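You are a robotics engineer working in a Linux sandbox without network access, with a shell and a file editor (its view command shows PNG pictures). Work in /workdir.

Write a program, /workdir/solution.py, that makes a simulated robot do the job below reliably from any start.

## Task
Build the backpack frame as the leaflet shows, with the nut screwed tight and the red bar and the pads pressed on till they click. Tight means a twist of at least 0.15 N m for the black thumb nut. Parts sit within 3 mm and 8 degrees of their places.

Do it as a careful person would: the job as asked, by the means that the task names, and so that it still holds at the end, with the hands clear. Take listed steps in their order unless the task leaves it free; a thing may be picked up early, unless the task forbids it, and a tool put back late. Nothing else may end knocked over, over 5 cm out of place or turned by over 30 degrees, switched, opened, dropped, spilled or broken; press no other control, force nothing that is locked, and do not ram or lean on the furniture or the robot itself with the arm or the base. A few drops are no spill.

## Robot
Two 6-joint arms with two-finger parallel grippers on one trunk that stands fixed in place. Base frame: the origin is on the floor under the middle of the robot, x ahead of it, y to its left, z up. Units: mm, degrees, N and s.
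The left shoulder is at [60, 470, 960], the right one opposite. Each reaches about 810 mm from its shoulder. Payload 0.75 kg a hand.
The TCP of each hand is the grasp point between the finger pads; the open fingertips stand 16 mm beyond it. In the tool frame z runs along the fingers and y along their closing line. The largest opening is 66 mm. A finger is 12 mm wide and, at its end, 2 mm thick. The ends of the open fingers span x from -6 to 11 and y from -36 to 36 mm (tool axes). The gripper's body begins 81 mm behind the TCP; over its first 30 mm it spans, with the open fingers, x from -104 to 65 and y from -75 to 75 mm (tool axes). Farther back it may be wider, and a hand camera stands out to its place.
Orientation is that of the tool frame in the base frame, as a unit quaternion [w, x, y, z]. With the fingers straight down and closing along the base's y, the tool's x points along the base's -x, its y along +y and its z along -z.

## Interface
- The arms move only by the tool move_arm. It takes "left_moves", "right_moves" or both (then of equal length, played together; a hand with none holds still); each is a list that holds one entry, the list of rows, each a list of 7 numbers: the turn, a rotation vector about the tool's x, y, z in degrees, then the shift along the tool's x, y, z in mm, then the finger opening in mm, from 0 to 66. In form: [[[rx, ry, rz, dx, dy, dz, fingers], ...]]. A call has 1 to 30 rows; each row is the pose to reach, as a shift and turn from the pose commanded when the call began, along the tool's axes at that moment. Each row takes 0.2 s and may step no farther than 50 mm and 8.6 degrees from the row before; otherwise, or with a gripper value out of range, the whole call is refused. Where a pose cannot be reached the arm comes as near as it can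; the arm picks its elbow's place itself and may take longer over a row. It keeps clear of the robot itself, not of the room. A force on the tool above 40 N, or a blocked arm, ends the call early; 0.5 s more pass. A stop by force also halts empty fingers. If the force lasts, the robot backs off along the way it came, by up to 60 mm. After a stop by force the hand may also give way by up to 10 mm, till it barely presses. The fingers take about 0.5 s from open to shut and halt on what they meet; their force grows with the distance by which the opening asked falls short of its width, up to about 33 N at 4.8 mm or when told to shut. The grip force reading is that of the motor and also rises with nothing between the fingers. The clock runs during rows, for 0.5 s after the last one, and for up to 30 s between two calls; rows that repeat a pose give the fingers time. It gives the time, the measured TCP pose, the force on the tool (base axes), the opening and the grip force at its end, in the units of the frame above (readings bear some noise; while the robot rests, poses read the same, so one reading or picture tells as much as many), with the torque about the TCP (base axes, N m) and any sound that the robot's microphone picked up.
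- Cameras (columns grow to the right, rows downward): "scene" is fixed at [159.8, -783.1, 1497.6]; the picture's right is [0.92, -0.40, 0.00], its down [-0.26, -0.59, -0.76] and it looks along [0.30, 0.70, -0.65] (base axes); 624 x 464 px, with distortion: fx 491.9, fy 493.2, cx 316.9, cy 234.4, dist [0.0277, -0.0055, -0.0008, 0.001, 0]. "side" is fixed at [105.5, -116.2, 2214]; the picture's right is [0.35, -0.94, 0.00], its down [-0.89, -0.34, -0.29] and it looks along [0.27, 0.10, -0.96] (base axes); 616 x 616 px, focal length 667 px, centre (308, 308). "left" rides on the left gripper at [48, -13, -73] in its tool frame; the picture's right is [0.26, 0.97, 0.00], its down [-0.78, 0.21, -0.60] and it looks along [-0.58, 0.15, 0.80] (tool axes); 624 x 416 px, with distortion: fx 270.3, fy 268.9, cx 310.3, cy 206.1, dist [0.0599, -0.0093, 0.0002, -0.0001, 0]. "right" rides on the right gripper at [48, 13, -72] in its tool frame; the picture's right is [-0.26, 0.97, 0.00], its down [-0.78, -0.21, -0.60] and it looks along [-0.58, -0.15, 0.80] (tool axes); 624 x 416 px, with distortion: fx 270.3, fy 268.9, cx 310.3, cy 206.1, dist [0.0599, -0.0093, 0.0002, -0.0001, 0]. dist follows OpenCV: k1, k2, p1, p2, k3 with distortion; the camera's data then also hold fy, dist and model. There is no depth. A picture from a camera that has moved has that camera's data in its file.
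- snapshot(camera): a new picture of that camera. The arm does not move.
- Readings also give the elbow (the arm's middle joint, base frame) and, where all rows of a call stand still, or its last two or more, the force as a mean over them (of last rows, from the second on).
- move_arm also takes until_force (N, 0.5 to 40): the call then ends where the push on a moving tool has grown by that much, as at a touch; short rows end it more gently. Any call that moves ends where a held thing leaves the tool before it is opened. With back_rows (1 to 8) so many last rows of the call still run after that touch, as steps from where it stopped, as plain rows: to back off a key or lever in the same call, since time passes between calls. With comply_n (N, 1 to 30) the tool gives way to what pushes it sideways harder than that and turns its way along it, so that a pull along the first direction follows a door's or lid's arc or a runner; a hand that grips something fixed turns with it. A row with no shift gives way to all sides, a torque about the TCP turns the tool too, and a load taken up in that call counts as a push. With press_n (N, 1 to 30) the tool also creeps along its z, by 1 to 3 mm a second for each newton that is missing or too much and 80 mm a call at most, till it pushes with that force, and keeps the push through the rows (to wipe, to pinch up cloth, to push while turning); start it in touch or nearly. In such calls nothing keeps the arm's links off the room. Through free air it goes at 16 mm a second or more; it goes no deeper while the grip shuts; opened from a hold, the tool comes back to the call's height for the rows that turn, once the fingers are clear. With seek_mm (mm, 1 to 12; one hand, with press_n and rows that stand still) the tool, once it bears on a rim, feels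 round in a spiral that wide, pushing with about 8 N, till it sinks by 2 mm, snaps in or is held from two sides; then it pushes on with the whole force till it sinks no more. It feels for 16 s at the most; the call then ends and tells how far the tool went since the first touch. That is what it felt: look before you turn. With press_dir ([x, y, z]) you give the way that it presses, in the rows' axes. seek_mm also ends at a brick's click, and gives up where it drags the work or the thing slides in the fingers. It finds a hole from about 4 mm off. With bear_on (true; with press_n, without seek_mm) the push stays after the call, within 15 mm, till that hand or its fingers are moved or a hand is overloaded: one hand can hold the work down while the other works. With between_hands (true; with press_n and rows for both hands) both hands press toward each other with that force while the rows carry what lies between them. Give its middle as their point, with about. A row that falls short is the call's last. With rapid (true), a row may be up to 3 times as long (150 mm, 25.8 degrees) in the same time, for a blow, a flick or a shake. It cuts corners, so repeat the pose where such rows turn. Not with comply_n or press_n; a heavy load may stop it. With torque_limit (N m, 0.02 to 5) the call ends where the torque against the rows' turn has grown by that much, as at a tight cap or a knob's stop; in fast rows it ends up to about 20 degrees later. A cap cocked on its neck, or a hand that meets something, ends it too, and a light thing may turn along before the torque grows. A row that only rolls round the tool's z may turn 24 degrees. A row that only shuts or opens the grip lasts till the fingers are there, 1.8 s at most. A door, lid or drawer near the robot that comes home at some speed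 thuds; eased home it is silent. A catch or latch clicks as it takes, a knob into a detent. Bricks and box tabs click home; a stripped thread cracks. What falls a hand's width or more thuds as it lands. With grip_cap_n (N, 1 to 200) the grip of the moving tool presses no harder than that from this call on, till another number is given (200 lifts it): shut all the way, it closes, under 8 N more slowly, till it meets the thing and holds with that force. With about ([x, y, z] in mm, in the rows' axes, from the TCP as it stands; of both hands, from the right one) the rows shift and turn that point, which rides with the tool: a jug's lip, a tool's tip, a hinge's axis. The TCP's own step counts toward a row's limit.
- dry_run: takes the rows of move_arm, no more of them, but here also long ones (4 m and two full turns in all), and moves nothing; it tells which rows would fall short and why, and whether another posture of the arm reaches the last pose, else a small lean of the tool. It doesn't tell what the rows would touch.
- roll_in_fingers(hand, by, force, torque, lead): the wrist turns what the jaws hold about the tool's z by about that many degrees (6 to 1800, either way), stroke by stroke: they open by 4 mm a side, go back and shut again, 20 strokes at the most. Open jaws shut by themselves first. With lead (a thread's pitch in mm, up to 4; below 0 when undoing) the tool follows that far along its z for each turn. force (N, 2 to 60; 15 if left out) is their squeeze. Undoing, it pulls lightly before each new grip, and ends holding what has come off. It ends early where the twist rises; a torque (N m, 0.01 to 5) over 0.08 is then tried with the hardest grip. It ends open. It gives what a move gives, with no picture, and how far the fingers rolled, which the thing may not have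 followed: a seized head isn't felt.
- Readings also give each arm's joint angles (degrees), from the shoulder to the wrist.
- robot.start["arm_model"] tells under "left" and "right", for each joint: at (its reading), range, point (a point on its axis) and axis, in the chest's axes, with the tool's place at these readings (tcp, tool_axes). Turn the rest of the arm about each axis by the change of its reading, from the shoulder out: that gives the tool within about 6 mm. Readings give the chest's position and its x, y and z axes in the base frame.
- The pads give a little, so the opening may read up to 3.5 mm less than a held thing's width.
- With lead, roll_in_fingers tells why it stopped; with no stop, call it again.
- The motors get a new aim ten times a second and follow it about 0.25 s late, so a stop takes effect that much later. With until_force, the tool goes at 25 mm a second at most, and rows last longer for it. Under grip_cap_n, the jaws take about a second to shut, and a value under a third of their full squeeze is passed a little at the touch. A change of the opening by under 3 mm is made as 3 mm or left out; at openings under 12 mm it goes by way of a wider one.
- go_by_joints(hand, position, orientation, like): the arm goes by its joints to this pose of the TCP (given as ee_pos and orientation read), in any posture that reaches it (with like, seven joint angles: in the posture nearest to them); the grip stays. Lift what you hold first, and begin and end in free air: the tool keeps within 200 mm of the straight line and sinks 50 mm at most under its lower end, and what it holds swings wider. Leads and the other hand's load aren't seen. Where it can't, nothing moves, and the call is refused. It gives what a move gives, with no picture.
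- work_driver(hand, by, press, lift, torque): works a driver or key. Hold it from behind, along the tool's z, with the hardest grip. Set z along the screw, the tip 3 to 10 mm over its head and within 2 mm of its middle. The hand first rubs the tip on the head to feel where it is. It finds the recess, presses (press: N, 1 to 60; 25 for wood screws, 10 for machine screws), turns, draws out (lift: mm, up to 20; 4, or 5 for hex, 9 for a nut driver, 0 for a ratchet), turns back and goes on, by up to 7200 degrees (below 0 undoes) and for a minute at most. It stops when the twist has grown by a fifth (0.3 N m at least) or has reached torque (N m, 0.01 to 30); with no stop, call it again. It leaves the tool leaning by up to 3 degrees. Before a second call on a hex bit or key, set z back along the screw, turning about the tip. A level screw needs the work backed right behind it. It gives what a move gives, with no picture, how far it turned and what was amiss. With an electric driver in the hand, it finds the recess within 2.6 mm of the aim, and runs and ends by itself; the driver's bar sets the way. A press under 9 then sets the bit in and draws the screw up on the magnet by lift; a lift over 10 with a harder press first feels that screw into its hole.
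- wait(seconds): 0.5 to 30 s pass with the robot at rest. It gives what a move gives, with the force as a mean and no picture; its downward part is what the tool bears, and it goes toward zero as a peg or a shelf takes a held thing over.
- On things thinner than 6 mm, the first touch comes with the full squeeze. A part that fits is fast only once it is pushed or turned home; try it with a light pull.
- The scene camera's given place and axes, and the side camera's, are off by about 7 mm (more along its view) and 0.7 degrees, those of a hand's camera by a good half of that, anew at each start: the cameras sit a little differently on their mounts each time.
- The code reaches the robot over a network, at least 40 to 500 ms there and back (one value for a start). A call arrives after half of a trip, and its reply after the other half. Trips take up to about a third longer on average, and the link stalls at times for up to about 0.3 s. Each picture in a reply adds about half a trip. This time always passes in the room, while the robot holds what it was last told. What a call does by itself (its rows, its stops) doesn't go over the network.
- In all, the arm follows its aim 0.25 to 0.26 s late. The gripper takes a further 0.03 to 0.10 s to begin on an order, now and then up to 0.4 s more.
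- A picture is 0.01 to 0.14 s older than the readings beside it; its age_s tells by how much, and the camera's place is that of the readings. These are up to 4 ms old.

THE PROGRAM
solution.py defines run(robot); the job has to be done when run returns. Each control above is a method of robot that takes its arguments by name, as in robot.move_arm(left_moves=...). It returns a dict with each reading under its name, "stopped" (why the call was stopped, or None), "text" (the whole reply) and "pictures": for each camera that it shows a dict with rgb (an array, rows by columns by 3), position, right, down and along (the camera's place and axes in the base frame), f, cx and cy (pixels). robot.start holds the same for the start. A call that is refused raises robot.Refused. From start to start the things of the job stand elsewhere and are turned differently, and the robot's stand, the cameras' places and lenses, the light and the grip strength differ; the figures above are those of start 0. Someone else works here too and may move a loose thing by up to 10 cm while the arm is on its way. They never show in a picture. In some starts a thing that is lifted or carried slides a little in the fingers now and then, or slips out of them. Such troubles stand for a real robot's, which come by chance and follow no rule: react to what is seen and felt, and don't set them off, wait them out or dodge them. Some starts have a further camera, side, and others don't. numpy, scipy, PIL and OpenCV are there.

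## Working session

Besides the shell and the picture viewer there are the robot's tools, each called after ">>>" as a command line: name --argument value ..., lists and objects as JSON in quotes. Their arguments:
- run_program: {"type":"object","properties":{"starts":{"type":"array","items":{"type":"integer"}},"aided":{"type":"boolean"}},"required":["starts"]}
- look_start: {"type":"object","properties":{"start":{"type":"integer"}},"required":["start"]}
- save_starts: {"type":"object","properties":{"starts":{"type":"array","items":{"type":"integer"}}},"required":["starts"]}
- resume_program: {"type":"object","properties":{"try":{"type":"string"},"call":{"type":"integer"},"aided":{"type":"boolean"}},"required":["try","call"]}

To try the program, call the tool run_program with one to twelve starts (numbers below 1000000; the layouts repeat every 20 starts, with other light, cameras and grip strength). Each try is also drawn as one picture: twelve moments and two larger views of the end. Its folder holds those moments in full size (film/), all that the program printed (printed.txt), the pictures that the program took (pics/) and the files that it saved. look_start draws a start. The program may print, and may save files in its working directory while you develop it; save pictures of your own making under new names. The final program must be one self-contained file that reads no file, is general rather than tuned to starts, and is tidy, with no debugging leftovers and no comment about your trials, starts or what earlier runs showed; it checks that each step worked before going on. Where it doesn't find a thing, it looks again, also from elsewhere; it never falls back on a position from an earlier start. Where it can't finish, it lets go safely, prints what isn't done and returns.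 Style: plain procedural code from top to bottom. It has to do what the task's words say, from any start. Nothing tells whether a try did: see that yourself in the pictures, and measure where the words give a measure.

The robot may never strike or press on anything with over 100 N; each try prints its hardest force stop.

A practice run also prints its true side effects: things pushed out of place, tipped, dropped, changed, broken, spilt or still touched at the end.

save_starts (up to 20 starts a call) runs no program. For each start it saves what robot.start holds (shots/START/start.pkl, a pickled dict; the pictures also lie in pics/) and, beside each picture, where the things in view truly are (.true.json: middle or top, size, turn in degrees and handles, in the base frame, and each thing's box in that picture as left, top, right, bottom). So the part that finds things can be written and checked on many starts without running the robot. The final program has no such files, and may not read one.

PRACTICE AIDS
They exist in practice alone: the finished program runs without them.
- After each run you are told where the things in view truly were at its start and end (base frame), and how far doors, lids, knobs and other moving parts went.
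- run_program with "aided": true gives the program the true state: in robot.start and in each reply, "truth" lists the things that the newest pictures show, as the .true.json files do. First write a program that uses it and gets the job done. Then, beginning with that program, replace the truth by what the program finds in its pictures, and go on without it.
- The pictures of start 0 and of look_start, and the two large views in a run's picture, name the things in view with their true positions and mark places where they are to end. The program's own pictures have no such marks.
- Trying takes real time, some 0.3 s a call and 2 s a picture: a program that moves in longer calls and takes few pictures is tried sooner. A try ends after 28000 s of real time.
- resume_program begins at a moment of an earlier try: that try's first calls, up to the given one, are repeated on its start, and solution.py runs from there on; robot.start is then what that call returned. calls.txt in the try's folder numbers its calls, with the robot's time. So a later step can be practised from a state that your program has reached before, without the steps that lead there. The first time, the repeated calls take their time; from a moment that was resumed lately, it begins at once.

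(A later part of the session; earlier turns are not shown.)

```bash
cd /workdir && cat src/70_grasping.py src/90_run.py
```

```text
# ---------------------------------------------------------------- taking and laying down

REACH = 570.0        # how far from its shoulder a wrist may be while the hand presses
FINGERTIP = np.array([3.3, 0.0, 15.7])
NUT_HOLD = np.array([2.0, 0.0, 15.7])     # the nut is held between the pads' middle and the last joint's axis
NUT_STROKE = (-120.0, 140.0)     # the last joint's readings at both ends of a turn of the nut


def in_reach(hand, xy, more=0.0):
    return (np.linalg.norm(xy - ARM[hand]["shoulder"][:2], axis=-1) < REACH + more) & (xy[..., 0] > 300 - more)


def loose_parts():
    return [part for part in WORLD["parts"] if part["state"] == "loose"]


def forget(part):
    """Gives a part up as lost, so that it is searched for before the work goes on."""
    WORLD["parts"] = [other for other in WORLD["parts"] if other is not part]
    WORLD["last seen " + part["name"]] = place_of(part)[:3, 3]
    if ARM[part["hand"]]["holds"] is part:
        ARM[part["hand"]]["holds"] = None


def shift_to_ends(view, stay):
    """How far along itself a stay lies from its pose, going by where its colour ends; the nearer end counts most."""
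    points = apply(inv(camera(view)) @ stay["pose"], np.stack(np.mgrid[-205:206, -2:3:2, 5:6], -1)[:, :, 0])
    (_, seen, pixels), shown = in_sight(view, points), classes(view)
    rod, bare = shown["copper"][pixels].any(1), (shown["ground"] | shown["sheet"])[pixels].all(1)
    votes = np.where(rod, 1, -1.0 * bare) * seen.all(1) * np.minimum(170 / np.linalg.norm(points[:, 1], axis=1), 1) ** 4
    shifts = np.arange(-80, 81)
    return shifts[np.argmax(np.convolve(votes, np.ones(251), "valid") - 0.3 * np.abs(shifts))]


def look_again(view, part):
    """Corrects a loose part from a close view; returns by how much."""
    ways = []
    for yaw in (0, 180) if part["name"] == "bar" else (0,):
        trial = dict(part, pose=part["pose"] @ flat(0, 0, 0, yaw), spread=part["spread"] + loosely(part, 2))
        WORLD["parts"] = [trial if other is part else other for other in WORLD["parts"]]
        found = fit_part(view, trial)
        WORLD["parts"] = [part if other is trial else other for other in WORLD["parts"]]
        if adopt_part(trial, found):
            ways.append((found["met"], np.linalg.norm(found["x"][:3]) + yaw, trial))
    if not ways:
        forget(part)
        raise Mishap(f"the {part['name']} is not where it was")
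    _, change, best = max(ways, key=lambda way: way[0])
    part.update(best)
    shift = shift_to_ends(view, part) if part["name"] == "stay" else 0
    if abs(shift) > 6:
        part.update(pose=part["pose"] @ pose((shift, 0, 0)), spread=loosely(part, 3))
    return max(change, abs(shift))


def ground(points):
    """The height of what lies under these points."""
    sheet = sheet_pose()
    on_sheet = (np.abs(apply(inv(sheet), points)[:, :2]) < (154, 94)).all(1)
    return sheet[2, 3] - 3 + np.maximum(3 * on_sheet, BOARD * at_cells(WORLD["by boards"], points[:, :2]))


def finger_points(G, opening):
    levels = np.array([finger(opening, side, back)[4:] for side in (-1, 1) for back in (15.7, 11, 6, 0, -8)])
    return apply(G, np.vstack([levels, (levels + np.roll(levels, 1, 1)) / 2]).reshape(-1, 3))


def gap_to_others(part, points):
    things = [(other["shape"], place_of(other)) for other in WORLD["parts"] if other is not part] + [(SHEET["shape"], sheet_pose())]
    return min((apply(inv(T), points) @ piece["planes"][:, :3].T + piece["planes"][:, 3]).max(1).min()
               for shape, T in things for piece in shape if "planes" in piece)


def grips(part):
    """Ways to take a part across its width, handiest first: the cost, the hand in the part's frame, and that without the roll."""
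    length, width, height = part["size"]
    is_round, out = length == width, []
    hand = pose((0, 0, 0), FINGERS_DOWN) @ pose(-(NUT_HOLD if is_round else FINGERTIP))
    for spin in range(0, 360, 30 if is_round else 180):
        for offset in (0,) if is_round else (0, -7, 7, -14, 14):
            for lean in range(-32, 33, 8):
                for roll in range(-20, 21, 10) if height > 10 else (0,):
                    at, leant = flat(offset, 0, part["tips"], spin), pose(R=turn((0, lean, 0))) @ hand
                    out.append((abs(offset) / 7 + abs(lean) / 12 + abs(roll) / 6, at @ pose(R=turn((roll, 0, 0))) @ leant, at @ leant))
    return sorted(out, key=lambda grip: grip[0])


def lookout(seat):
    """The last joint's reading at which the camera over the nut's seat looks up the sheet, or as nearly as a stroke allows."""
    middle = np.mean(NUT_STROKE)
    return np.clip(middle + wrap(bearing("left", (sheet_pose() @ seat)[:3, 3]) - yaw_of(sheet_pose()) - middle), *NUT_STROKE)


def wound(seat, reading):
    """The nut's seat, turned so that the last joint has this reading over it."""
    centre = sheet_pose() @ seat
    return seat @ flat(0, 0, 0, bearing("left", centre[:3, 3]) - reading - yaw_of(centre))


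def seats_for(part, seat):
    """The seat in every turn that the part fits it in."""
    if part["name"] == "nut":
        return [wound(seat, lookout(seat))]
    return [seat] if part["name"] == "bar" else [seat, seat @ flat(0, 0, 0, 180)]


def seat_cost(part, seat, X):
    """How awkward it is to bring a part that sits at X in the left hand onto a seat; inf if it cannot be done."""
    if part["name"] == "nut":
        return 0.0 if tilt_of(X) > 173 and abs(X[0, 3] - NUT_HOLD[0]) < 3.5 else np.inf
    G = sheet_pose() @ seat @ inv(X)
    lean, fingertips = 180 - tilt_of(G), finger_points(G, part["size"][1])[:, 2].min() - sheet_pose()[2, 3]
    if lean > 22 or fingertips < 1.2 or slack("left", G) < 0.5:
        return np.inf
    return lean / 8 + abs(joints_for("left", G)[5]) / 200


def choose_grasp(part, seat):
    """The hand's pose and opening that take a loose part clear of its neighbours, if possible ready for its seat."""
    T = part["pose"]
    if tilt_of(T) < np.clip(220 / part["size"][1], 4, 9):
        centre = pose((0, 0, part["size"][2] / 2))
        T = levelled(T @ centre) @ inv(centre)
    best = (np.inf, None, None)
    for cost, grip, squared in grips(part):
        if cost > best[0]:
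            break
        G = T @ grip
        lean = 180 - tilt_of(G)
        if lean > 34 or G[0, 3] < 280 or slack("left", G) < 0.5:
            continue
        cost += lean / 15 + abs(joints_for("left", G)[5]) / 200
        if seat is not None:
            cost += min(8, *(seat_cost(part, way, inv(squared)) for way in seats_for(part, seat)))
        for margin in (8, 5.5, 3.5):
            opening = part["size"][1] + 2 * margin
            points = finger_points(G, opening)
            lift = max(0, (ground(points) + 1.5 - points[:, 2]).max())
            if cost + lift / 2 + (8 - margin) / 3 < best[0]:
                tight = max(0, 3 - gap_to_others(part, points + lift * UP))
                best = min(best, (cost + lift / 2 + (8 - margin) / 3 + tight, raised(G, lift), opening), key=lambda choice: choice[0])
    if best[1] is None:
        raise Trouble(f"the {part['name']} is out of reach")
    return best[1:]


def close_on(robot, hand, G, opening, above, width):
    """Lowers the open fingers onto a grasp and shuts them on something of that width."""
    settle(robot, hand, raised(G, above), opening=opening)
    go_on(robot, hand, raised(G, above), G)
    if miss_of(hand, G)[1] < -np.clip(0.6 * above, 4, 6):
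        raise Mishap("the fingers came down on something")
    if abs(set_fingers(robot, hand, 0) + 1 - width) > 3.5 + 0.03 * width:
        raise Mishap("the fingers did not close as they should")


def take(part):
    """Books a part as held, squared and centred by the flat fingers."""
    arm, centre = ARM[part["hand"]], np.array([0, 0, part["size"][2] / 2])
    X = inv(tool(part["hand"])) @ part["pose"]
    if part["name"] == "nut":
        X = X @ flat(0, 0, 0, heading(-X[0]))
    R = turn(np.degrees(np.cross(X[:3, 1], (0, np.sign(X[1, 1]), 0)))) @ X[:3, :3]
    part.update(state="held", pose=pose(apply(X, centre) * (1, 0, 1) - R @ centre, R), gripped=arm["width"], tries=0)
    arm["holds"] = part


def see_held(view, part):
    """Measures how a part sits in the fingers now; returns whether it showed."""
    play = spread_of(3, 0.8, 3.5, 4 if part["name"] == "bar" else 1.5, 4, 1)     # in the tool's frame
    part["spread"] = carried(play, part["pose"]) + loosely(part, 1.5) * (part["name"] == "nut")
    return adopt_part(part, fit_part(view, part), 0.55)


def release(robot, part, state="loose"):
    """Opens the fingers a little and lifts them away."""
    arm, T = ARM[part["hand"]], place_of(part)
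    part.update(state=state, pose=T if state == "loose" else inv(sheet_pose()) @ T, spread=loosely(part, 2))
    arm["holds"] = None
    set_fingers(robot, part["hand"], arm["width"] + 12)
    rise(robot, part["hand"])


def pick(robot, part, seat=None):
    """Lifts a loose part with the left hand."""
    above = part["size"][2] - part["tips"] + 3
    for _ in range(3):
        travel(robot, "left", raised(choose_grasp(part, seat)[0], above + 18), opening=66)
        if look_again(look(robot, "left"), part) < 3:
            break
    G, opening = choose_grasp(part, seat)
    if miss_of("left", G)[2] > 10:
        travel(robot, "left", raised(G, above + 10))
    close_on(robot, "left", G, opening, above, part["size"][1])
    take(part)
    rise(robot, "left")


def lay_down(robot, part, kept_free=()):
    """Lays a held part on a bare patch of the mat, where upright fingers reach it again."""
    hand, T = part["hand"], place_of(part)
    taken = [footprint(SHEET, sheet_pose()), *kept_free] + [footprint(other, other["pose"]) for other in loose_parts()]
    room = room_in(WORLD["fixed"] | painted(taken) | ~WORLD["mat"])
    length, width, _ = part["size"]
    rim = np.vstack([rim_of(part), [(along, side * (width / 2 + 6)) for along in (-8, 8) for side in (-1, 1)]])
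    cells = MAP_XY[::3, ::3][in_reach(hand, MAP_XY[::3, ::3], -10) & (room[::3, ::3] > width / 2 + 2)]
    places = np.array([(x, y, yaw) for x, y in cells for yaw in range(0, 360, 15)]).reshape(-1, 3)
    clear = at_cells(room, spots(places, *rim.T)).min(1)
    cost = np.linalg.norm(places[:, :2] - T[:2, 3], axis=1) / 100 + np.abs(wrap(places[:, 2] - yaw_of(T))) / 200 - np.minimum(clear, 18) / 3
    drop = min(lowest(part), finger_points(tool(hand), width)[:, 2].min()) - sheet_pose()[2, 3] + 1.5
    for x, y, yaw in places[clear > 2][np.argsort(cost[clear > 2])][:3000]:
        G = flat(x, y, T[2, 3] - drop, yaw) @ inv(levelled(T)) @ tool(hand)
        if slack(hand, G) > 2:
            travel(robot, hand, raised(G, 12))
            move(robot, hand, G, 3)
            release(robot, part)
            part.update(pose=flat(x, y, sheet_pose()[2, 3] - 3, yaw), spread=loosely(part, 3))
            return
    raise Trouble(f"there is no room to lay the {part['name']} down")


# ---------------------------------------------------------------- the whole job

# The leaflet's order: each part, and its seat in the sheet's frame.
JOBS = (("stay", flat(-11.5, -62, 0, 180)), ("stay", flat(-11.5, 62, 0, 180)), ("bar", flat(122, 0, 0, 90)),
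        ("plate", flat(-82, 0, 13, 90)), ("nut", flat(-82, 0, 19, 0)), ("lumbar pad", flat(-18, 0, 0, 90)),
        ("shoulder pad", flat(62, 27, 0, 0)), ("shoulder pad", flat(62, -27, 0, 0)))
STEPS = {"stay": insert_stay, "bar": press_on, "plate": lay_plate, "nut": screw_nut, "lumbar pad": press_on, "shoulder pad": press_on}


def draw_back(robot):
    """Lifts both hands clear after a mishap; a part that is still held well stays in the fingers."""
    for hand in HANDS:
        arm = ARM[hand]
        part = arm["holds"]
        if part and arm["width"] < part["gripped"] - 4:
            forget(part)
        elif part and part["name"] == "stay" and in_channel(part):
            release(robot, part)
        if not arm["holds"] and arm["opening"] == 0:
            set_fingers(robot, hand, min(arm["width"] + 12, 66))
        rise(robot, hand)


def find_missing(robot):
    """Searches for whatever was not where it was expected."""
    if WORLD.pop("sheet lost", False):
        search_sheet(robot, "right" if ARM["left"]["holds"] else "left")
        if ARM["left"]["holds"]:
            park(robot, "right")
    for name in lacking(KINDS):
        hand = KINDS[name]["hand"]
        park(robot, "left" if hand == "right" else "right")
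        survey(robot, hand, [name], WORLD["last seen " + name])


def fit_next(robot, jobs):
    name, seat = jobs[0]
    find_missing(robot)
    if not ARM["left"]["holds"]:
        bring_sheet(robot, jobs)
    if name != "stay":
        park(robot, "right")
    try:
        STEPS[name](robot, name, seat)
    except Awkward:
        lay_down(robot, ARM["left"]["holds"])
        raise


def persist(robot, step, *arguments):
    """Does a step, drawing back and trying again after each mishap."""
    for attempt in range(10):
        try:
            if attempt:
                draw_back(robot)
            return step(robot, *arguments)
        except (Mishap, robot.Refused, ValueError) as mishap:
            print(f"Trying again: {mishap}")
    raise Trouble("a step failed again and again")


def withdraw(robot):
    """Lays down whatever is still held and takes the hands away."""
    draw_back(robot)
    for hand in HANDS:
        if ARM[hand]["holds"]:
            lay_down(robot, ARM[hand]["holds"])
        park(robot, hand)


def run(robot):
    done = 0
    try:
        persist(robot, look_round)
        for done in range(len(JOBS)):
            persist(robot, fit_next, JOBS[done:])
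        done = len(JOBS)
        persist(robot, put_sheet_back)
        print("The frame is built.")
    except Trouble as trouble:
        print(f"Stopped, as {trouble}. Not done: {', '.join(name for name, _ in JOBS[done:]) or 'putting the sheet back'}.")
    try:
        persist(robot, withdraw)
    except Trouble as trouble:
        print(f"The hands could not be cleared, as {trouble}.")
```

```bash
cd /workdir && cat src/80_steps.py
```

```text
# ---------------------------------------------------------------- sliding the sheet

def slide(robot, places):
    """Slides the sheet along a route, as far as one handle stays in reach."""
    runs = np.cumprod(handles_in_reach(places, 18), 0).sum(0)
    handle = hand_pose((HANDLES[runs.argmax()], HANDLE_SIDE, FINGERTIP[2] + 4), 0)
    park(robot, "right")
    travel(robot, "left", raised(sheet_pose() @ handle, 45), opening=66)
    if not see_sheet(look(robot, "left"), 2) or np.linalg.norm(sheet_place() - places[0]) > 6:
        search_sheet(robot, "left")
        return
    close_on(robot, "left", sheet_pose() @ handle, 32, 15, 20)
    fine = np.array([np.interp(np.arange(1, 2 * runs.max() - 1) / 2, np.arange(len(places)), column) for column in places.T]).T
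    grip, z = inv(tool("left")) @ sheet_pose(), sheet_pose()[2, 3] + 1.5
    try:
        follow(robot, "left", [flat(x, y, z, yaw) @ handle for x, y, yaw in fine])
    finally:
        T = tool("left") @ grip
        WORLD["x"][[48, 49, 51]] = T[0, 3], T[1, 3], yaw_of(T)
        doubt_sheet(4, 2)
    set_fingers(robot, "left", 32)
    rise(robot, "left")
    set_fingers(robot, "left", 66)
    if not see_sheet(look(robot, "left")):
        search_sheet(robot, "left")


def clear_the_way(robot, jobs):
    """Takes away the loose part that is most in the way of the sheet; a stay is kept in the hand."""
    name, seat = jobs[0]
    places = route_for(jobs, room_for_sheet([]))
    parts = [part for part in loose_parts() if not on_sheet(part) and not ARM[part["hand"]]["holds"]]
    if places is None or not parts:
        raise Trouble(f"the sheet cannot be brought to where the {name} can be fitted")
    swept = list(spots(places, *footprint(SHEET, np.eye(4), 12).T))
    if name == "stay":
        swept.append(np.vstack([stay_lane(places[-1], pose((0, v, 0)) @ seat) for v in (-26, 26)]))
    room = room_in(painted(swept))
    part = min(parts, key=lambda part: np.percentile(room[painted([footprint(part, part["pose"])])], 10))
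    if part["name"] == "stay":
        grip_stay(robot, part)
    else:
        pick(robot, part)
        see_held(look(robot, "left"), part)
        lay_down(robot, part, swept)


def bring_sheet(robot, jobs):
    """Sees to it that the sheet lies where the first of these jobs can be done."""
    for _ in range(8):
        around = [part for part in loose_parts() if not on_sheet(part)]
        if suits(jobs[0], sheet_place(), room_for_sheet([part for part in around if part["name"] != "stay"]), 10):
            return
        places = route_for(jobs, room_for_sheet(around))
        if places is None:
            clear_the_way(robot, jobs)
        else:
            slide(robot, places)
    raise Trouble("the sheet does not come to where it is needed")


def put_sheet_back(robot):
    def away(places):
        return np.linalg.norm((places - WORLD["home"]) * (1, 1, 2), axis=-1)

    for _ in range(4):
        places = route(room_for_sheet([]), lambda places: -40 * away(places)) if away(sheet_place()) > 20 else None
        if places is None or len(places) < 2:
            return
        slide(robot, places)


def nearest_loose(name, seat):
    return min((part for part in loose_parts() if part["name"] == name),
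               key=lambda part: np.linalg.norm((part["pose"] - sheet_pose() @ seat)[:2, 3]))


def offset(part, seat):
    """How far a part is from its seat: shift and turn in the seat's frame."""
    return untwist(inv(sheet_pose() @ seat) @ place_of(part))


# ---------------------------------------------------------------- the stays

LOOP_MOUTH = 22.0       # where along the sheet a stay's tip enters its loop
STAY_HOME = -136.5      # and where it meets the end of its pocket
AFLOAT = (0.3, 1.2, 1.2)     # the tip's height in successive pushes: too high it meets the loop, too low it drags the sheet


def stay_ends(part):
    """The tip and the rear end of a stay, in the sheet's frame."""
    return apply(inv(sheet_pose()) @ place_of(part), [(125, 0, 5), (-125, 0, 5)])


def in_channel(part):
    """Whether a stay has passed through one of the loops."""
    ends = stay_ends(part)
    return ends[:, 0].min() < 12 and (np.abs(np.abs(ends[:, 1]) - 62) < 9).all() and (ends[:, 2] < 12).all()


def stay_grasp(part):
    """The cost and the hand's pose for taking a stay near its rear end; the hand rolls round it where the wrist needs that."""
    choices = []
    for lean in range(STAY_LEAN, 0, -5):
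        for roll in (0, -8, 8, -16, 16):
            G = levelled(part["pose"]) @ pose(R=turn((roll, 0, 0))) @ hand_pose((0, 0, 0), 0, lean)
            G[:3, 3] = apply(part["pose"], (-100, 0, 5)) + (part["tips"] - 5) * UP - G[:3, :3] @ (8.3, 0, FINGERTIP[2])
            points = finger_points(G, 30)
            lift = max(0, (ground(points) + 1 - points[:, 2]).max())
            cost = (STAY_LEAN - lean) / 2 + abs(roll) / 8 + 2 * lift
            choices.append((cost if slack("right", G) > 0.5 else np.inf, raised(G, lift)))
    return min(choices, key=lambda choice: choice[0])


def look_at_stay(robot, part, along, turns):
    """A close view of a point of the stay, from the first of these directions that the right arm can manage."""
    target, yaw = apply(part["pose"], (along, 0, 5)), yaw_of(part["pose"])
    return next(filter(None, (look_at(robot, "right", target, 150, yaw + more) for more in turns)), None)


def grip_stay(robot, part):
    def handicap(T):
        if in_channel(part):
            return np.cos(np.radians(yaw_of(T) - yaw_of(sheet_pose())))
        return min(stay_grasp(dict(part, pose=T))[0], 99) - np.cos(np.radians(yaw_of(T) - bearing("right", T[:3, 3])))

    part["pose"] = min((part["pose"], part["pose"] @ flat(0, 0, 0, 180)), key=handicap)
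    for along, turns in ((-105, (0, 20, -20)), (-90, (70, -70, 45, -45))):
        for _ in range(3):
            view = look_at_stay(robot, part, along, turns)
            if not view or look_again(view, part) <= 6:
                break
    level = flat(*part["pose"][:2, 3], part["lies"], yaw_of(part["pose"]))
    off = untwist(inv(part["pose"]) @ level)
    if abs(off[2]) < 5 and np.linalg.norm(off[3:]) < 3.5:     # on its stand it lies more level than the pictures can tell
        part["pose"] = part["pose"] @ twist(0.65 * off)
    cost, G = stay_grasp(part)
    if cost == np.inf:
        raise Trouble("a stay is out of reach")
    travel(robot, "right", raised(G, 25), opening=30)
    close_on(robot, "right", G, 30, 10, 10)
    take(part)


def feeding(part, seat, tip, height=0.0):
    """The hand's pose that has the stay's tip at that point of its channel, dipping so that the fingers clear the sheet."""
    in_stay = pose((-125, 0, 0)) @ inv(part["pose"])
    along, _, above = apply(in_stay, (8.3, 0, FINGERTIP[2]))
    dip = np.clip(np.degrees((above - 0.9) / along), 0.4, 0.9)
    return sheet_pose() @ flat(tip, seat[1, 3], height, 180) @ pose(R=turn((0, dip, 0))) @ in_stay


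def watch_stay(robot, part):
    """The left camera measures the held stay against the sheet; returns how far along the tip is."""
    view = look(robot, "left")
    check_sheet(view, 2)
    part["spread"] = spread_of(2, 2, 2, 0, 0.8, 1)
    adopt_part(part, fit_part(view, part))
    return stay_ends(part)[0, 0]


def post_watch(robot, seat):
    """Sets the left camera over the pocket, looking up the channel."""
    target, yaw = apply(sheet_pose(), (-140, 0.7 * seat[1, 3], 0)), yaw_of(sheet_pose())
    T = next((T for T in (vantage("left", target, 150, yaw + more) for more in (0, 20, -20)) if T is not None), None)
    if T is None:
        raise Trouble("the left camera cannot watch the stay")
    travel(robot, "left", T, opening=66)


def carry_stay(robot, part, goal):
    """Carries a stay across; its tip curves toward the robot as far as it takes to pass what stands behind the work."""
    rise(robot, "right")
    rod, poses = apply(part["pose"], np.linspace((125, 0, 5), (0, 0, 5), 6)), path("right", goal, 6)
    first, last = apply(tool("right"), rod[0]), apply(goal, rod[0])
    t = np.arange(1, len(poses) + 1) / len(poses)

    def curved(bend):
        tips = first + np.outer(t, last - first) - np.outer(t * (1 - t) ** 2, (bend * np.linalg.norm(last - first), 0, 0))
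        return [pose((tip - apply(T, rod[0])) * (1, 1, 0)) @ T for tip, T in zip(tips, poses)]

    def risk(T):
        return max(45 - at_cells(WORLD["room aloft"], apply(T, rod)[:, :2]).min(), -4 * slack("right", T), 0)

    follow(robot, "right", min(map(curved, (0, 0.4, -0.4, 0.8, 1.2, 1.6)), key=lambda way: sum(risk(T) ** 2 for T in way)))


def enter_loop(robot, part, seat):
    onward = -sheet_pose()[:3, 0]
    carry_stay(robot, part, feeding(part, seat, 50, CARRIED - sheet_pose()[2, 3]))
    see_held(look(robot, "right"), part)
    for _ in range(3):
        before = feeding(part, seat, 45, 4)
        settle(robot, "right", before, point=apply(part["pose"], (125, 0, 5)), side=1.5)
        view = look(robot, "right")
        adopt_sheet(fit_sheet(view))
        see_held(view, part)
        watch_stay(robot, part)
        if np.linalg.norm(stay_ends(part)[0] - (45, seat[1, 3], 9)) < 5:
            break
    settle(robot, "right", feeding(part, seat, 35, AFLOAT[0]), point=apply(part["pose"], (125, 0, 5)), side=1, onward=onward)
    for height in AFLOAT:
        move(robot, "right", feeding(part, seat, -5, height), 5)
        tip = watch_stay(robot, part)
        if tip < 10:
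            return
        if tip > LOOP_MOUTH - 2:
            break
    move(robot, "right", feeding(part, seat, 50, height), 7)
    raise Mishap("the stay missed its loop")


def insert_stay(robot, name, seat):
    part = ARM["right"]["holds"] or nearest_loose(name, seat)
    post_watch(robot, seat)
    if part["state"] == "loose":
        grip_stay(robot, part)
    if not in_channel(part):
        if slack("right", feeding(part, seat, STAY_HOME)) < -2:
            raise Mishap("the sheet lies too far off for this grip")
        enter_loop(robot, part, seat)
    for tip, beyond, step in ((-52, 0, 7), (-98, 0, 7), (STAY_HOME, 4, 4), (STAY_HOME, 4, 2)):
        if stay_ends(part)[0, 0] > tip + 1.2:
            move(robot, "right", feeding(part, seat, tip - beyond), step)
            watch_stay(robot, part)
    release(robot, part)
    view = look_at_stay(robot, part, -135, (0, 20, -20)) or look(robot, "right")
    check_sheet(view, 1.5)
    look_again(view, part)
    if not in_channel(part) or stay_ends(part)[0, 0] > STAY_HOME + 1.8:
        raise Mishap("the stay is not home in its pocket")
    part.update(state="fitted", pose=seat)


# ---------------------------------------------------------------- the bar, the plate and the pads

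def over(part, seat, height):
    """The left hand's pose that holds the part so high above its seat."""
    X = pose(part["pose"][:3, 3], FINGERS_DOWN) if part["name"] == "nut" else part["pose"]
    return raised(sheet_pose() @ seat, height) @ inv(X)


def see_both(robot, part, seat):
    """Measures the sheet and the held part in one picture; returns how far that moved the part's aim."""
    before, view = offset(part, seat), look(robot, "left")
    check_sheet(view)
    shown = see_held(view, part)
    if seat_cost(part, seat, part["pose"]) == np.inf:
        raise Awkward(f"the {part['name']} sits badly in the fingers")
    change = offset(part, seat) - before
    return np.linalg.norm(change[:3]) + 0.3 * np.linalg.norm(change[3:]) if shown else np.inf


def fetch(robot, name, seat):
    """Brings a part over its seat; returns it, and the seat turned the way it will take it."""
    part = ARM["left"]["holds"] or nearest_loose(name, seat)
    if part["state"] == "loose":
        pick(robot, part, seat)
    part["tries"] += 1
    if part["tries"] > 3:
        raise Awkward(f"the {name} does not go on from this grip")
    if not see_held(look(robot, "left"), part):
        raise Awkward(f"the {name} does not show in the fingers")
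    cost, seat = min(((seat_cost(part, way, part["pose"]), way) for way in seats_for(part, seat)), key=lambda choice: choice[0])
    if cost == np.inf:
        raise Awkward(f"the {name} cannot be fitted as it is held")
    travel(robot, "left", over(part, seat, CARRIED - (sheet_pose() @ seat)[2, 3]))
    see_both(robot, part, seat)
    return part, seat


def lower(robot, part, seat, heights, end):
    """Lines the part up by eye at each of these heights above its seat, then lowers it straight to the height end."""
    for height in heights:
        for _ in range(3):
            settle(robot, "left", over(part, seat, height), point=part["pose"][:3, 3])
            if see_both(robot, part, seat) < 2.5:
                break
    settle(robot, "left", over(part, seat, heights[-1]), point=part["pose"][:3, 3], side=0.35)
    WORLD["heard"] = ""
    go_on(robot, "left", over(part, seat, heights[-1]), over(part, seat, end))


def clicked():
    return "snap" in WORLD["heard"] or "click" in WORLD["heard"]


def press_on(robot, name, seat):
    part, seat = fetch(robot, name, seat)
    lower(robot, part, seat, (16,) if name == "bar" else (12.5,), 0)
    resting = ARM["left"]["command"]
    try:
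        for force in (19, 27):
            push = bearing_down("left", force)
            send(robot, "left", [resting + share * push for share in (0.25, 0.5, 0.75, 1, 1, 1, 0.5, 0)])
            if clicked():
                break
    except Mishap:
        if not clicked():
            raise
    doubt_sheet(3, 1.5)
    if not clicked():
        raise Mishap(f"the {name} did not click")
    try:
        release(robot, part, "fitted")
    finally:
        part["pose"] = seat


def seated(robot, part, seat):
    """Measures a part that was let go over its seat; returns its offset."""
    view = look(robot, "left")
    check_sheet(view, 1.5)
    if not adopt_part(part, fit_part(view, part), 0.5) or np.linalg.norm(offset(part, seat)[:2]) > 3:
        forget(part)
        raise Mishap(f"the {part['name']} is not on its seat")
    return offset(part, seat)


def lay_plate(robot, name, seat):
    part, seat = fetch(robot, name, seat)
    lower(robot, part, seat, (20, 9), -1)
    if offset(part, seat)[2] > 2.2:
        raise Mishap("the plate did not drop over its key")
    release(robot, part, "fitted")
    set_fingers(robot, "left", 66)
    off = seated(robot, part, seat)
    if off[2] > 2.2 or np.linalg.norm(off[3:]) > 7:
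        forget(part)
        raise Mishap("the plate does not lie flat on its key")


# ---------------------------------------------------------------- the nut

# Twists as read at the wrist, in N m.  Both leave the 0.15 that is asked for after the joint's friction;
# the lower one counts where the fingers slide round the nut before they reach the higher.
TIGHT, SLIDING = 0.28, 0.23
ROLL = np.eye(6)[5]


def turn_nut(robot, force, stride, hold=NUT_HOLD):
    """One stroke about the nut's axis, pressing down so that the sheet stays put; returns whether the nut felt tight."""
    arm, push, felt = ARM["left"], bearing_down("left", force), [0.0]
    send(robot, "left", [arm["command"] + push / 2, arm["command"] + push])
    while max(felt) < TIGHT and np.sum(np.array(felt) > SLIDING) < 2 and arm["command"][5] < NUT_STROKE[1] - 5:
        step = min(stride / 2 if felt[-1] > TIGHT / 2 else stride, NUT_STROKE[1] - arm["command"][5])
        axis, angles = forward("left", arm["command"]) @ pose(hold), np.linspace(0, step, int(step / 8) + 2)[1:]
        send(robot, "left", [joints("left", axis @ flat(0, 0, 0, angle) @ pose(-hold)) for angle in angles], rest=2)
        felt.append(-arm["torque"] @ forward("left", arm["read"])[:3, 2])
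        if arm["width"] < 20:
            raise Mishap("the fingers slid off the nut")
    send(robot, "left", [arm["command"] - push + ROLL * (arm["read"] - arm["command"])])
    return max(felt) > SLIDING


def spin_to(robot, reading):
    """Turns the last joint of the left arm alone."""
    way = reading - ARM["left"]["command"][5]
    rows = int(abs(way) / 22) + 1
    send(robot, "left", ARM["left"]["command"] + np.outer(np.arange(1, rows + 1) / rows * way, ROLL))


def nut_grasp(part, seat, reading):
    """The hand round the nut on its stud, with the fingertips clear of the plate."""
    height = max(offset(part, seat)[2] + 2, 5.5)
    return raised(sheet_pose() @ wound(seat, reading) @ hand_pose((0, 0, 0), 0) @ pose(-NUT_HOLD), height)


def measure_nut(robot, part, seat):
    """Lets go of the nut and returns how high it still stands above its seat."""
    set_fingers(robot, "left", 44)
    grasp = nut_grasp(part, seat, lookout(seat))
    if np.linalg.norm((grasp - tool("left"))[:2, 3]) > 7 or tool("left")[2, 3] > grasp[2, 3] + 15:
        travel(robot, "left", raised(grasp, 15))
    else:
        move(robot, "left", raised(tool("left"), grasp[2, 3] + 6 - tool("left")[2, 3]), 5)
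        spin_to(robot, lookout(seat))
    part["spread"] = spread_of(0.7, 0.7, 2.5, 0.5, 0.5, 0)
    return seated(robot, part, seat)[2]


def start_nut(robot, part, seat):
    """Sets the nut over the tip of its stud and gives it a first turn."""
    fetch(robot, "nut", seat)
    spin_to(robot, NUT_STROKE[0])
    lower(robot, part, wound(seat, NUT_STROKE[0]), (15,), 5.5)
    see_both(robot, part, seat)
    if offset(part, seat)[2] > 8.5 or np.linalg.norm(offset(part, seat)[:2]) > 1.7:
        raise Mishap("the nut did not slip over its stud")
    ARM["left"]["holds"], hold = None, part["pose"][:3, 3]
    part.update(state="fitted", pose=raised(seat, 7.5))
    turn_nut(robot, 4, 300, hold)


def screw_nut(robot, name, seat):
    part = next(part for part in WORLD["parts"] if part["name"] == name)
    if part["state"] != "fitted":
        start_nut(robot, part, seat)
    heights, tight = [], 0
    while tight < 2:
        heights.append(measure_nut(robot, part, seat))
        if len(heights) > 4 and heights[-1] > heights[-5] - 0.8:
            if heights[-1] > 6:
                part.update(state="loose", pose=place_of(part))
            raise Mishap("the nut does not run down its thread")
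        spin_to(robot, NUT_STROKE[0])
        close_on(robot, "left", nut_grasp(part, seat, NUT_STROKE[0]), 44, 0, part["size"][1])
        if heights[-1] > 2.2:
            turn_nut(robot, 4, 300)
        else:
            tight = tight + 1 if turn_nut(robot, 12, 10 if tight else 20) else 0
    set_fingers(robot, "left", 44)
    rise(robot, "left")
```

```bash
cd /workdir && cat dev.py dev_start.py pr.sh an.sh mkstate.py drop.py; cat ll.py sub.py
```

```text
import glob,pickle,sys,time,ll,json
for f in sorted(glob.glob('/workdir/src/*.py')): exec(compile(open(f).read(),f,'exec'))
np.set_printoptions(suppress=True,linewidth=180,precision=2,floatmode='fixed',sign=' ')
class Stub: pass
def boot(n):
    r=Stub(); r.start=pickle.load(open(f'/workdir/shots/{n%20}/start.pkl','rb')); set_up(r); return r
_refine=refine
def refine(view,shape,T,spread,others,x):
    r=_refine(view,shape,T,spread,others,x)
    if r:
        o=outline(view,shape,r['T'],others)
        if len(o['P']): off,q=find_edges(view,o,2); r.update(o=o,r=off,q=q)
    return r
def draw(view,res,im=None,k=1):
    if im is None: im=cv2.resize((255*(view['rgb']/255.)**0.7).astype(np.uint8),None,fx=k,fy=k,interpolation=cv2.INTER_CUBIC)
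    if res is None: return im
    o=res['o'] if 'o' in res else res['_o'](); uv=project(view,apply(res['T'],o['P']))
    for p,r,q in zip(uv,res['r'],res['q']):
        c=(0,255,0) if abs(r)<1 and q>.3 else (255,0,0)
        cv2.circle(im,(int((p[0]+.5)*k*8-4),int((p[1]+.5)*k*8-4)),int(5+2*k),c,-1,cv2.LINE_AA,3)
    return im
def truth(n): return json.load(open(glob.glob(f'/workdir/shots/{n%20}/pics/*scene*.true.json')[0]))['things']
def replay(run):
    """views of a recorded run, with the final calibration"""
    L=pickle.load(open(f'/workdir/runs/{run}/log.pkl','rb')); V=[]
    for n,name,k,rep,st in L:
        if name=='snapshot':
            W,A=pickle.loads(st); WORLD.update(W); ARM.update(A); [p.update(KINDS[p['name']]) for p in WORLD['parts']]; v=view_from(k['camera'],rep['pictures'][k['camera']]); v['n']=n; v['state']=st; v['truth']=rep.get('truth'); V.append(v)
    return V
def at(v):
    W,A=pickle.loads(v['state']); WORLD.update(W); ARM.update(A); ARM[v['hand']]['read']=v['q']; [p.update(KINDS[p['name']]) for p in WORLD['parts']]
def bright(v): return (255*np.clip(v['rgb']/np.percentile(v['rgb'],99.5),0,1)**.8).astype(np.uint8)
def crop(v,f,k=4,r=50,T=None):
    im=draw(v,f,k=k); c=np.clip(project(v,(f['T'] if T is None else T)[:3,3]).astype(int),0,(623,415))
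    im=np.pad(im,((r*k,r*k),(r*k,r*k),(0,0)))
    return im[c[1]*k:(c[1]+2*r)*k,c[0]*k:(c[0]+2*r)*k]
import pickle, time, base64, zlib, traceback
np.set_printoptions(suppress=True,linewidth=170,precision=1,floatmode='fixed',sign=' ')
TN={'stay':'frame stay','bar':'top bar','plate':'hip plate','nut':'thumb nut','lumbar pad':'lumbar','shoulder pad':'shoulder','sheet':'frame sheet'}
TRACE=open('trace.txt','w',buffering=1); _print=print
def print(*a):
    _print(*a,file=TRACE)
    if str(a[0]).startswith(('Try','Stop','The','Trace')): _print(*a)
class Rec:
    def __init__(s,robot): s.r=robot; s.start=robot.start; s.Refused=robot.Refused; s.log=[]; s.n=globals().get('CALL0',0); s.truth=None; s.t=0; s.F=None; s.tq=[]
    def __getattr__(s,name):
        def f(**k):
            try: rep=getattr(s.r,name)(**k)
            except s.r.Refused as e: print('   < REFUSED',name,e); s.n+=1; raise
            s.n+=1; s.t=rep.get('t',s.t)
            if name=='snapshot': s.truth=rep.get('truth'); s.log.append((s.n,name,k,dict(rep),state(False)))
            else:
                s.tq.append(rep['left_wrist_torque'][2])
                s.F={h:np.array(rep[h+'_force']) for h in HANDS}
                x=[l for l in rep['text'].split('\n') if not l.startswith(('left_','right_','chest','t:','left joints','right joints')) and l.strip()]
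                if globals().get('VERBOSE'): note(dict(rep,heard='')); h=VERBOSE; print('      .',s.n,name,'w',rep[h+'_gripper_width'],'gf',rep[h+'_gripper_force'],'tcp',(inv(sheet_pose())@tool(h))[:3,3],'q5 %.0f'%ARM[h]['read'][5],'F',s.F[h],'tq',rep[h+'_wrist_torque'])
                if x or rep.get('stopped'): print('   <',s.n,name,x,'w',rep['left_gripper_width'],rep['right_gripper_width'])
            return rep
        return f
def state(full=True):
    W={k:v for k,v in WORLD.items() if k!='views' and (full or k in('x','P','parts'))}
    A={h:dict(a) for h,a in ARM.items()}
    keep=[(p,p.pop('shape')) for p in WORLD.get('parts',[])]
    try: return pickle.dumps((W,A))
    finally:
        for p,sh in keep: p['shape']=sh
def check(name):
    pickle.dump((R.n,state()),open(f'state_{name}.pkl','wb')); print('checkpoint',name,R.n,'t',R.t)
def restore(robot):
    W,A=pickle.loads(zlib.decompress(base64.b64decode(STATE))); WORLD.update(W); ARM.update(A); WORLD['views']=[]
    for p in WORLD['parts']: p.update(KINDS[p['name']])
def tru(name): return ' '.join('%s/%s/%s'%([round(c) for c in t['centre']],round(t.get('yaw',0)),t.get('tilt')) for t in (R.truth or []) if TN[name] in t['name'])
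def pp(T): return '%s/%.1f/%.1f'%(T[:3,3],yaw_of(T),tilt_of(T))
def brief(f): return 'none' if not f else '%d %.2f %s'%(f['met'],f['share'],f['x'])
def trace(name,after=None,before=None):
    g=globals(); f=g[name]
    def w(*a,**k):
        if before: before(*a,**k)
        r=f(*a,**k)
        if after: after(r,*a,**k)
        return r
    g[name]=w
LAST={}
trace('fit_sheet',lambda r,*a: LAST.update(sheet=r)); trace('fit_part',lambda r,*a: LAST.update(part=r))
trace('see_sheet',lambda r,*a: print('   %d sheet'%R.n,r,brief(LAST.get('sheet')),'->',WORLD['x'][SHEET_AT],tru('sheet')))
trace('see_held',lambda r,v,p: print('   %d held'%R.n,r,brief(LAST['part']),'X',p['pose'][:3,3],p['pose'][:2,2]*57,'w',ARM[p['hand']]['width'],'|',tru(p['name']) if p['name']!='stay' else ''))
trace('look_again',lambda r,v,p: print('   %d again'%R.n,p['name'],brief(LAST['part']),'%.1f'%r,pp(p['pose']),'|',tru(p['name'])))
trace('seated',lambda r,rb,p,s: print('   %d seated'%R.n,brief(LAST['part']),r,'|',tru(p['name'])))
trace('watch_stay',lambda r,rb,p: print('   %d stay'%R.n,brief(LAST['part']),*stay_ends(p),'F',R.F['right']))
trace('see_both',lambda r,rb,p,s: print('      off',offset(p,s)))
trace('slide',before=lambda rb,P: print('  slide',P[0],P[-1],len(P)))
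trace('close_on',lambda r,rb,h,G,o,ab,w: print('   %d grip'%R.n,'miss',np.array(miss_of(h,G)),'open',o,'lean %.0f'%(180-tilt_of(G)),'w',ARM[h]['width'],'q5 %.0f'%ARM[h]['read'][5]))
trace('lower',lambda r,rb,p,s,*a: print('   %d lowered'%R.n,offset(p,s),'F',R.F['left'],'q5 %.0f'%ARM['left']['read'][5]))
trace('turn_nut',lambda r,rb,f,s,*a: print('   %d turned %s'%(R.n,r),' '.join('%.2f'%t for t in R.tq[-6:-1] if f>5),'q5 %.0f'%ARM['left']['read'][5],'tcp',(inv(sheet_pose())@tool('left'))[:3,3]))
trace('release',before=lambda rb,p,*a: print('   %d release'%R.n,pp(inv(sheet_pose())@place_of(p))))
trace('lay_down',lambda r,rb,p,*a: print('  laid down',p['name'],pp(p['pose'])))
trace('search_sheet',before=lambda *a: print('  search sheet'))
trace('survey',lambda r,rb,h,names,*a: print('  survey',h,len(r),*['\n     %s %s %.2f'%(p['name'],pp(p['pose']),p['score']) for p in WORLD['parts'] if p['name'] in names and p['state']=='loose']))
def _job(rb,step,*a):
    if step is fit_next: WORLD['job']=8-len(a[0]); print('====',a[0][0][0]); check('job%d'%WORLD['job'])
    if step is put_sheet_back: WORLD['job']=8; check('job8')
trace('persist',before=_job)
real_run=run
def run(robot):
    global R
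    R=Rec(robot)
    try:
        if 'STATE' not in globals(): real_run(R)
        else:
            restore(R); note(R.start)
            if 'main' in globals(): main(R)
            else:
                for k in range(WORLD['job'],globals().get('UNTIL',8)): persist(R,fit_next,JOBS[k:])
                if 'UNTIL' not in globals(): persist(R,put_sheet_back); persist(R,withdraw)
    except Exception: print(traceback.format_exc())
    finally: pickle.dump(R.log,open('log.pkl','wb'))
#!/bin/bash
d=${1:-$(ls -d runs/* | tail -1)}; cat $d/trace.txt | sed 's/np.float64//g; s/array//g' | cut -c1-${2:-330}
#!/bin/bash
for r in runs/$1_*; do echo "== $r"; ./pr.sh $r 170 | grep "Trying again\|Stopped\|Traceback\|REFUSED\|laid down\|search sheet\|[dt] False\|  < .*\(stop\|reach\|thud\|crack\|left the\)"; done
"""mkstate.py run call: a full state for resuming just after the snapshot with that number"""
import pickle,sys,glob
run,n=sys.argv[1],int(sys.argv[2])
best=max((pickle.load(open(f,'rb')) for f in glob.glob(f'runs/{run}/state_job*.pkl')),key=lambda s:(s[0]<=n,s[0]))
W,A=pickle.loads(best[1])
st=[e[4] for e in pickle.load(open(f'runs/{run}/log.pkl','rb')) if e[0]==n][0]
W2,A=pickle.loads(st); W.update(W2)
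pickle.dump((n,pickle.dumps((W,A))),open('st.pkl','wb'))
TESTED=set(); _follow=follow; DROP_P=0.6
def follow(robot,hand,poses,opening=None):
    global RNG
    if 'RNG' not in globals(): RNG=np.random.default_rng(int(R.start['pictures']['left']['rgb'][::9,::9].sum()))
    part=ARM[hand]['holds']
    if part and WORLD['job'] not in TESTED and np.linalg.norm((poses[-1]-poses[0])[:2,3])>80 and not (part['name']=='stay' and lowest(part)<770):
        TESTED.add(WORLD['job'])
        if RNG.random()<DROP_P:
            k=min(int(RNG.random()**0.8*1.15*len(poses))+1,len(poses))
            _follow(robot,hand,poses[:k],opening)
            print('Trying a drop of the',part['name'],'at',k,'of',len(poses),pp(inv(sheet_pose())@place_of(part)),'call',R.n)
            send(robot,hand,[ARM[hand]['command']],ARM[hand]['width']+6,rest=3)
            send(robot,hand,[ARM[hand]['command']],0)
            raise Mishap('drop failed')
    _follow(robot,hand,poses,opening)
import pickle,sys,cv2,numpy as np
def load(run): return pickle.load(open(f'runs/{run}/log.pkl','rb'))
def pics(run):
    out={}; last=None
    for tag,r,c in load(run):
        if 'snap' in tag:
            cam=tag.split('_')[1]
            k=tag[5:]
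            while k in out: k+='+'
            out[k]=dict(r['pictures'][cam],read=last,cam=cam,truth=r.get('truth'))
        else: last=r
    return out
def show(ims,out='v/a.png',cols=2,scale=1.0,labels=None):
    ims=[cv2.resize(i,None,fx=scale,fy=scale,interpolation=cv2.INTER_AREA if scale<1 else cv2.INTER_CUBIC) for i in ims]
    h=max(i.shape[0] for i in ims); w=max(i.shape[1] for i in ims); rows=(len(ims)+cols-1)//cols
    M=np.zeros((rows*h,cols*w,3),np.uint8)
    for k,i in enumerate(ims):
        i=np.ascontiguousarray(i)
        if labels: cv2.putText(i,str(labels[k]),(3,14),0,0.5,(255,255,0),1)
        M[k//cols*h:k//cols*h+i.shape[0],k%cols*w:k%cols*w+i.shape[1]]=i
    cv2.imwrite(out,M[...,::-1])
def sub(f,a,b):
    f='/workdir/src/'+f if '/' not in f else f
    s=open(f).read(); assert s.count(a)==1,(f,s.count(a),a); open(f,'w').write(s.replace(a,b))
```

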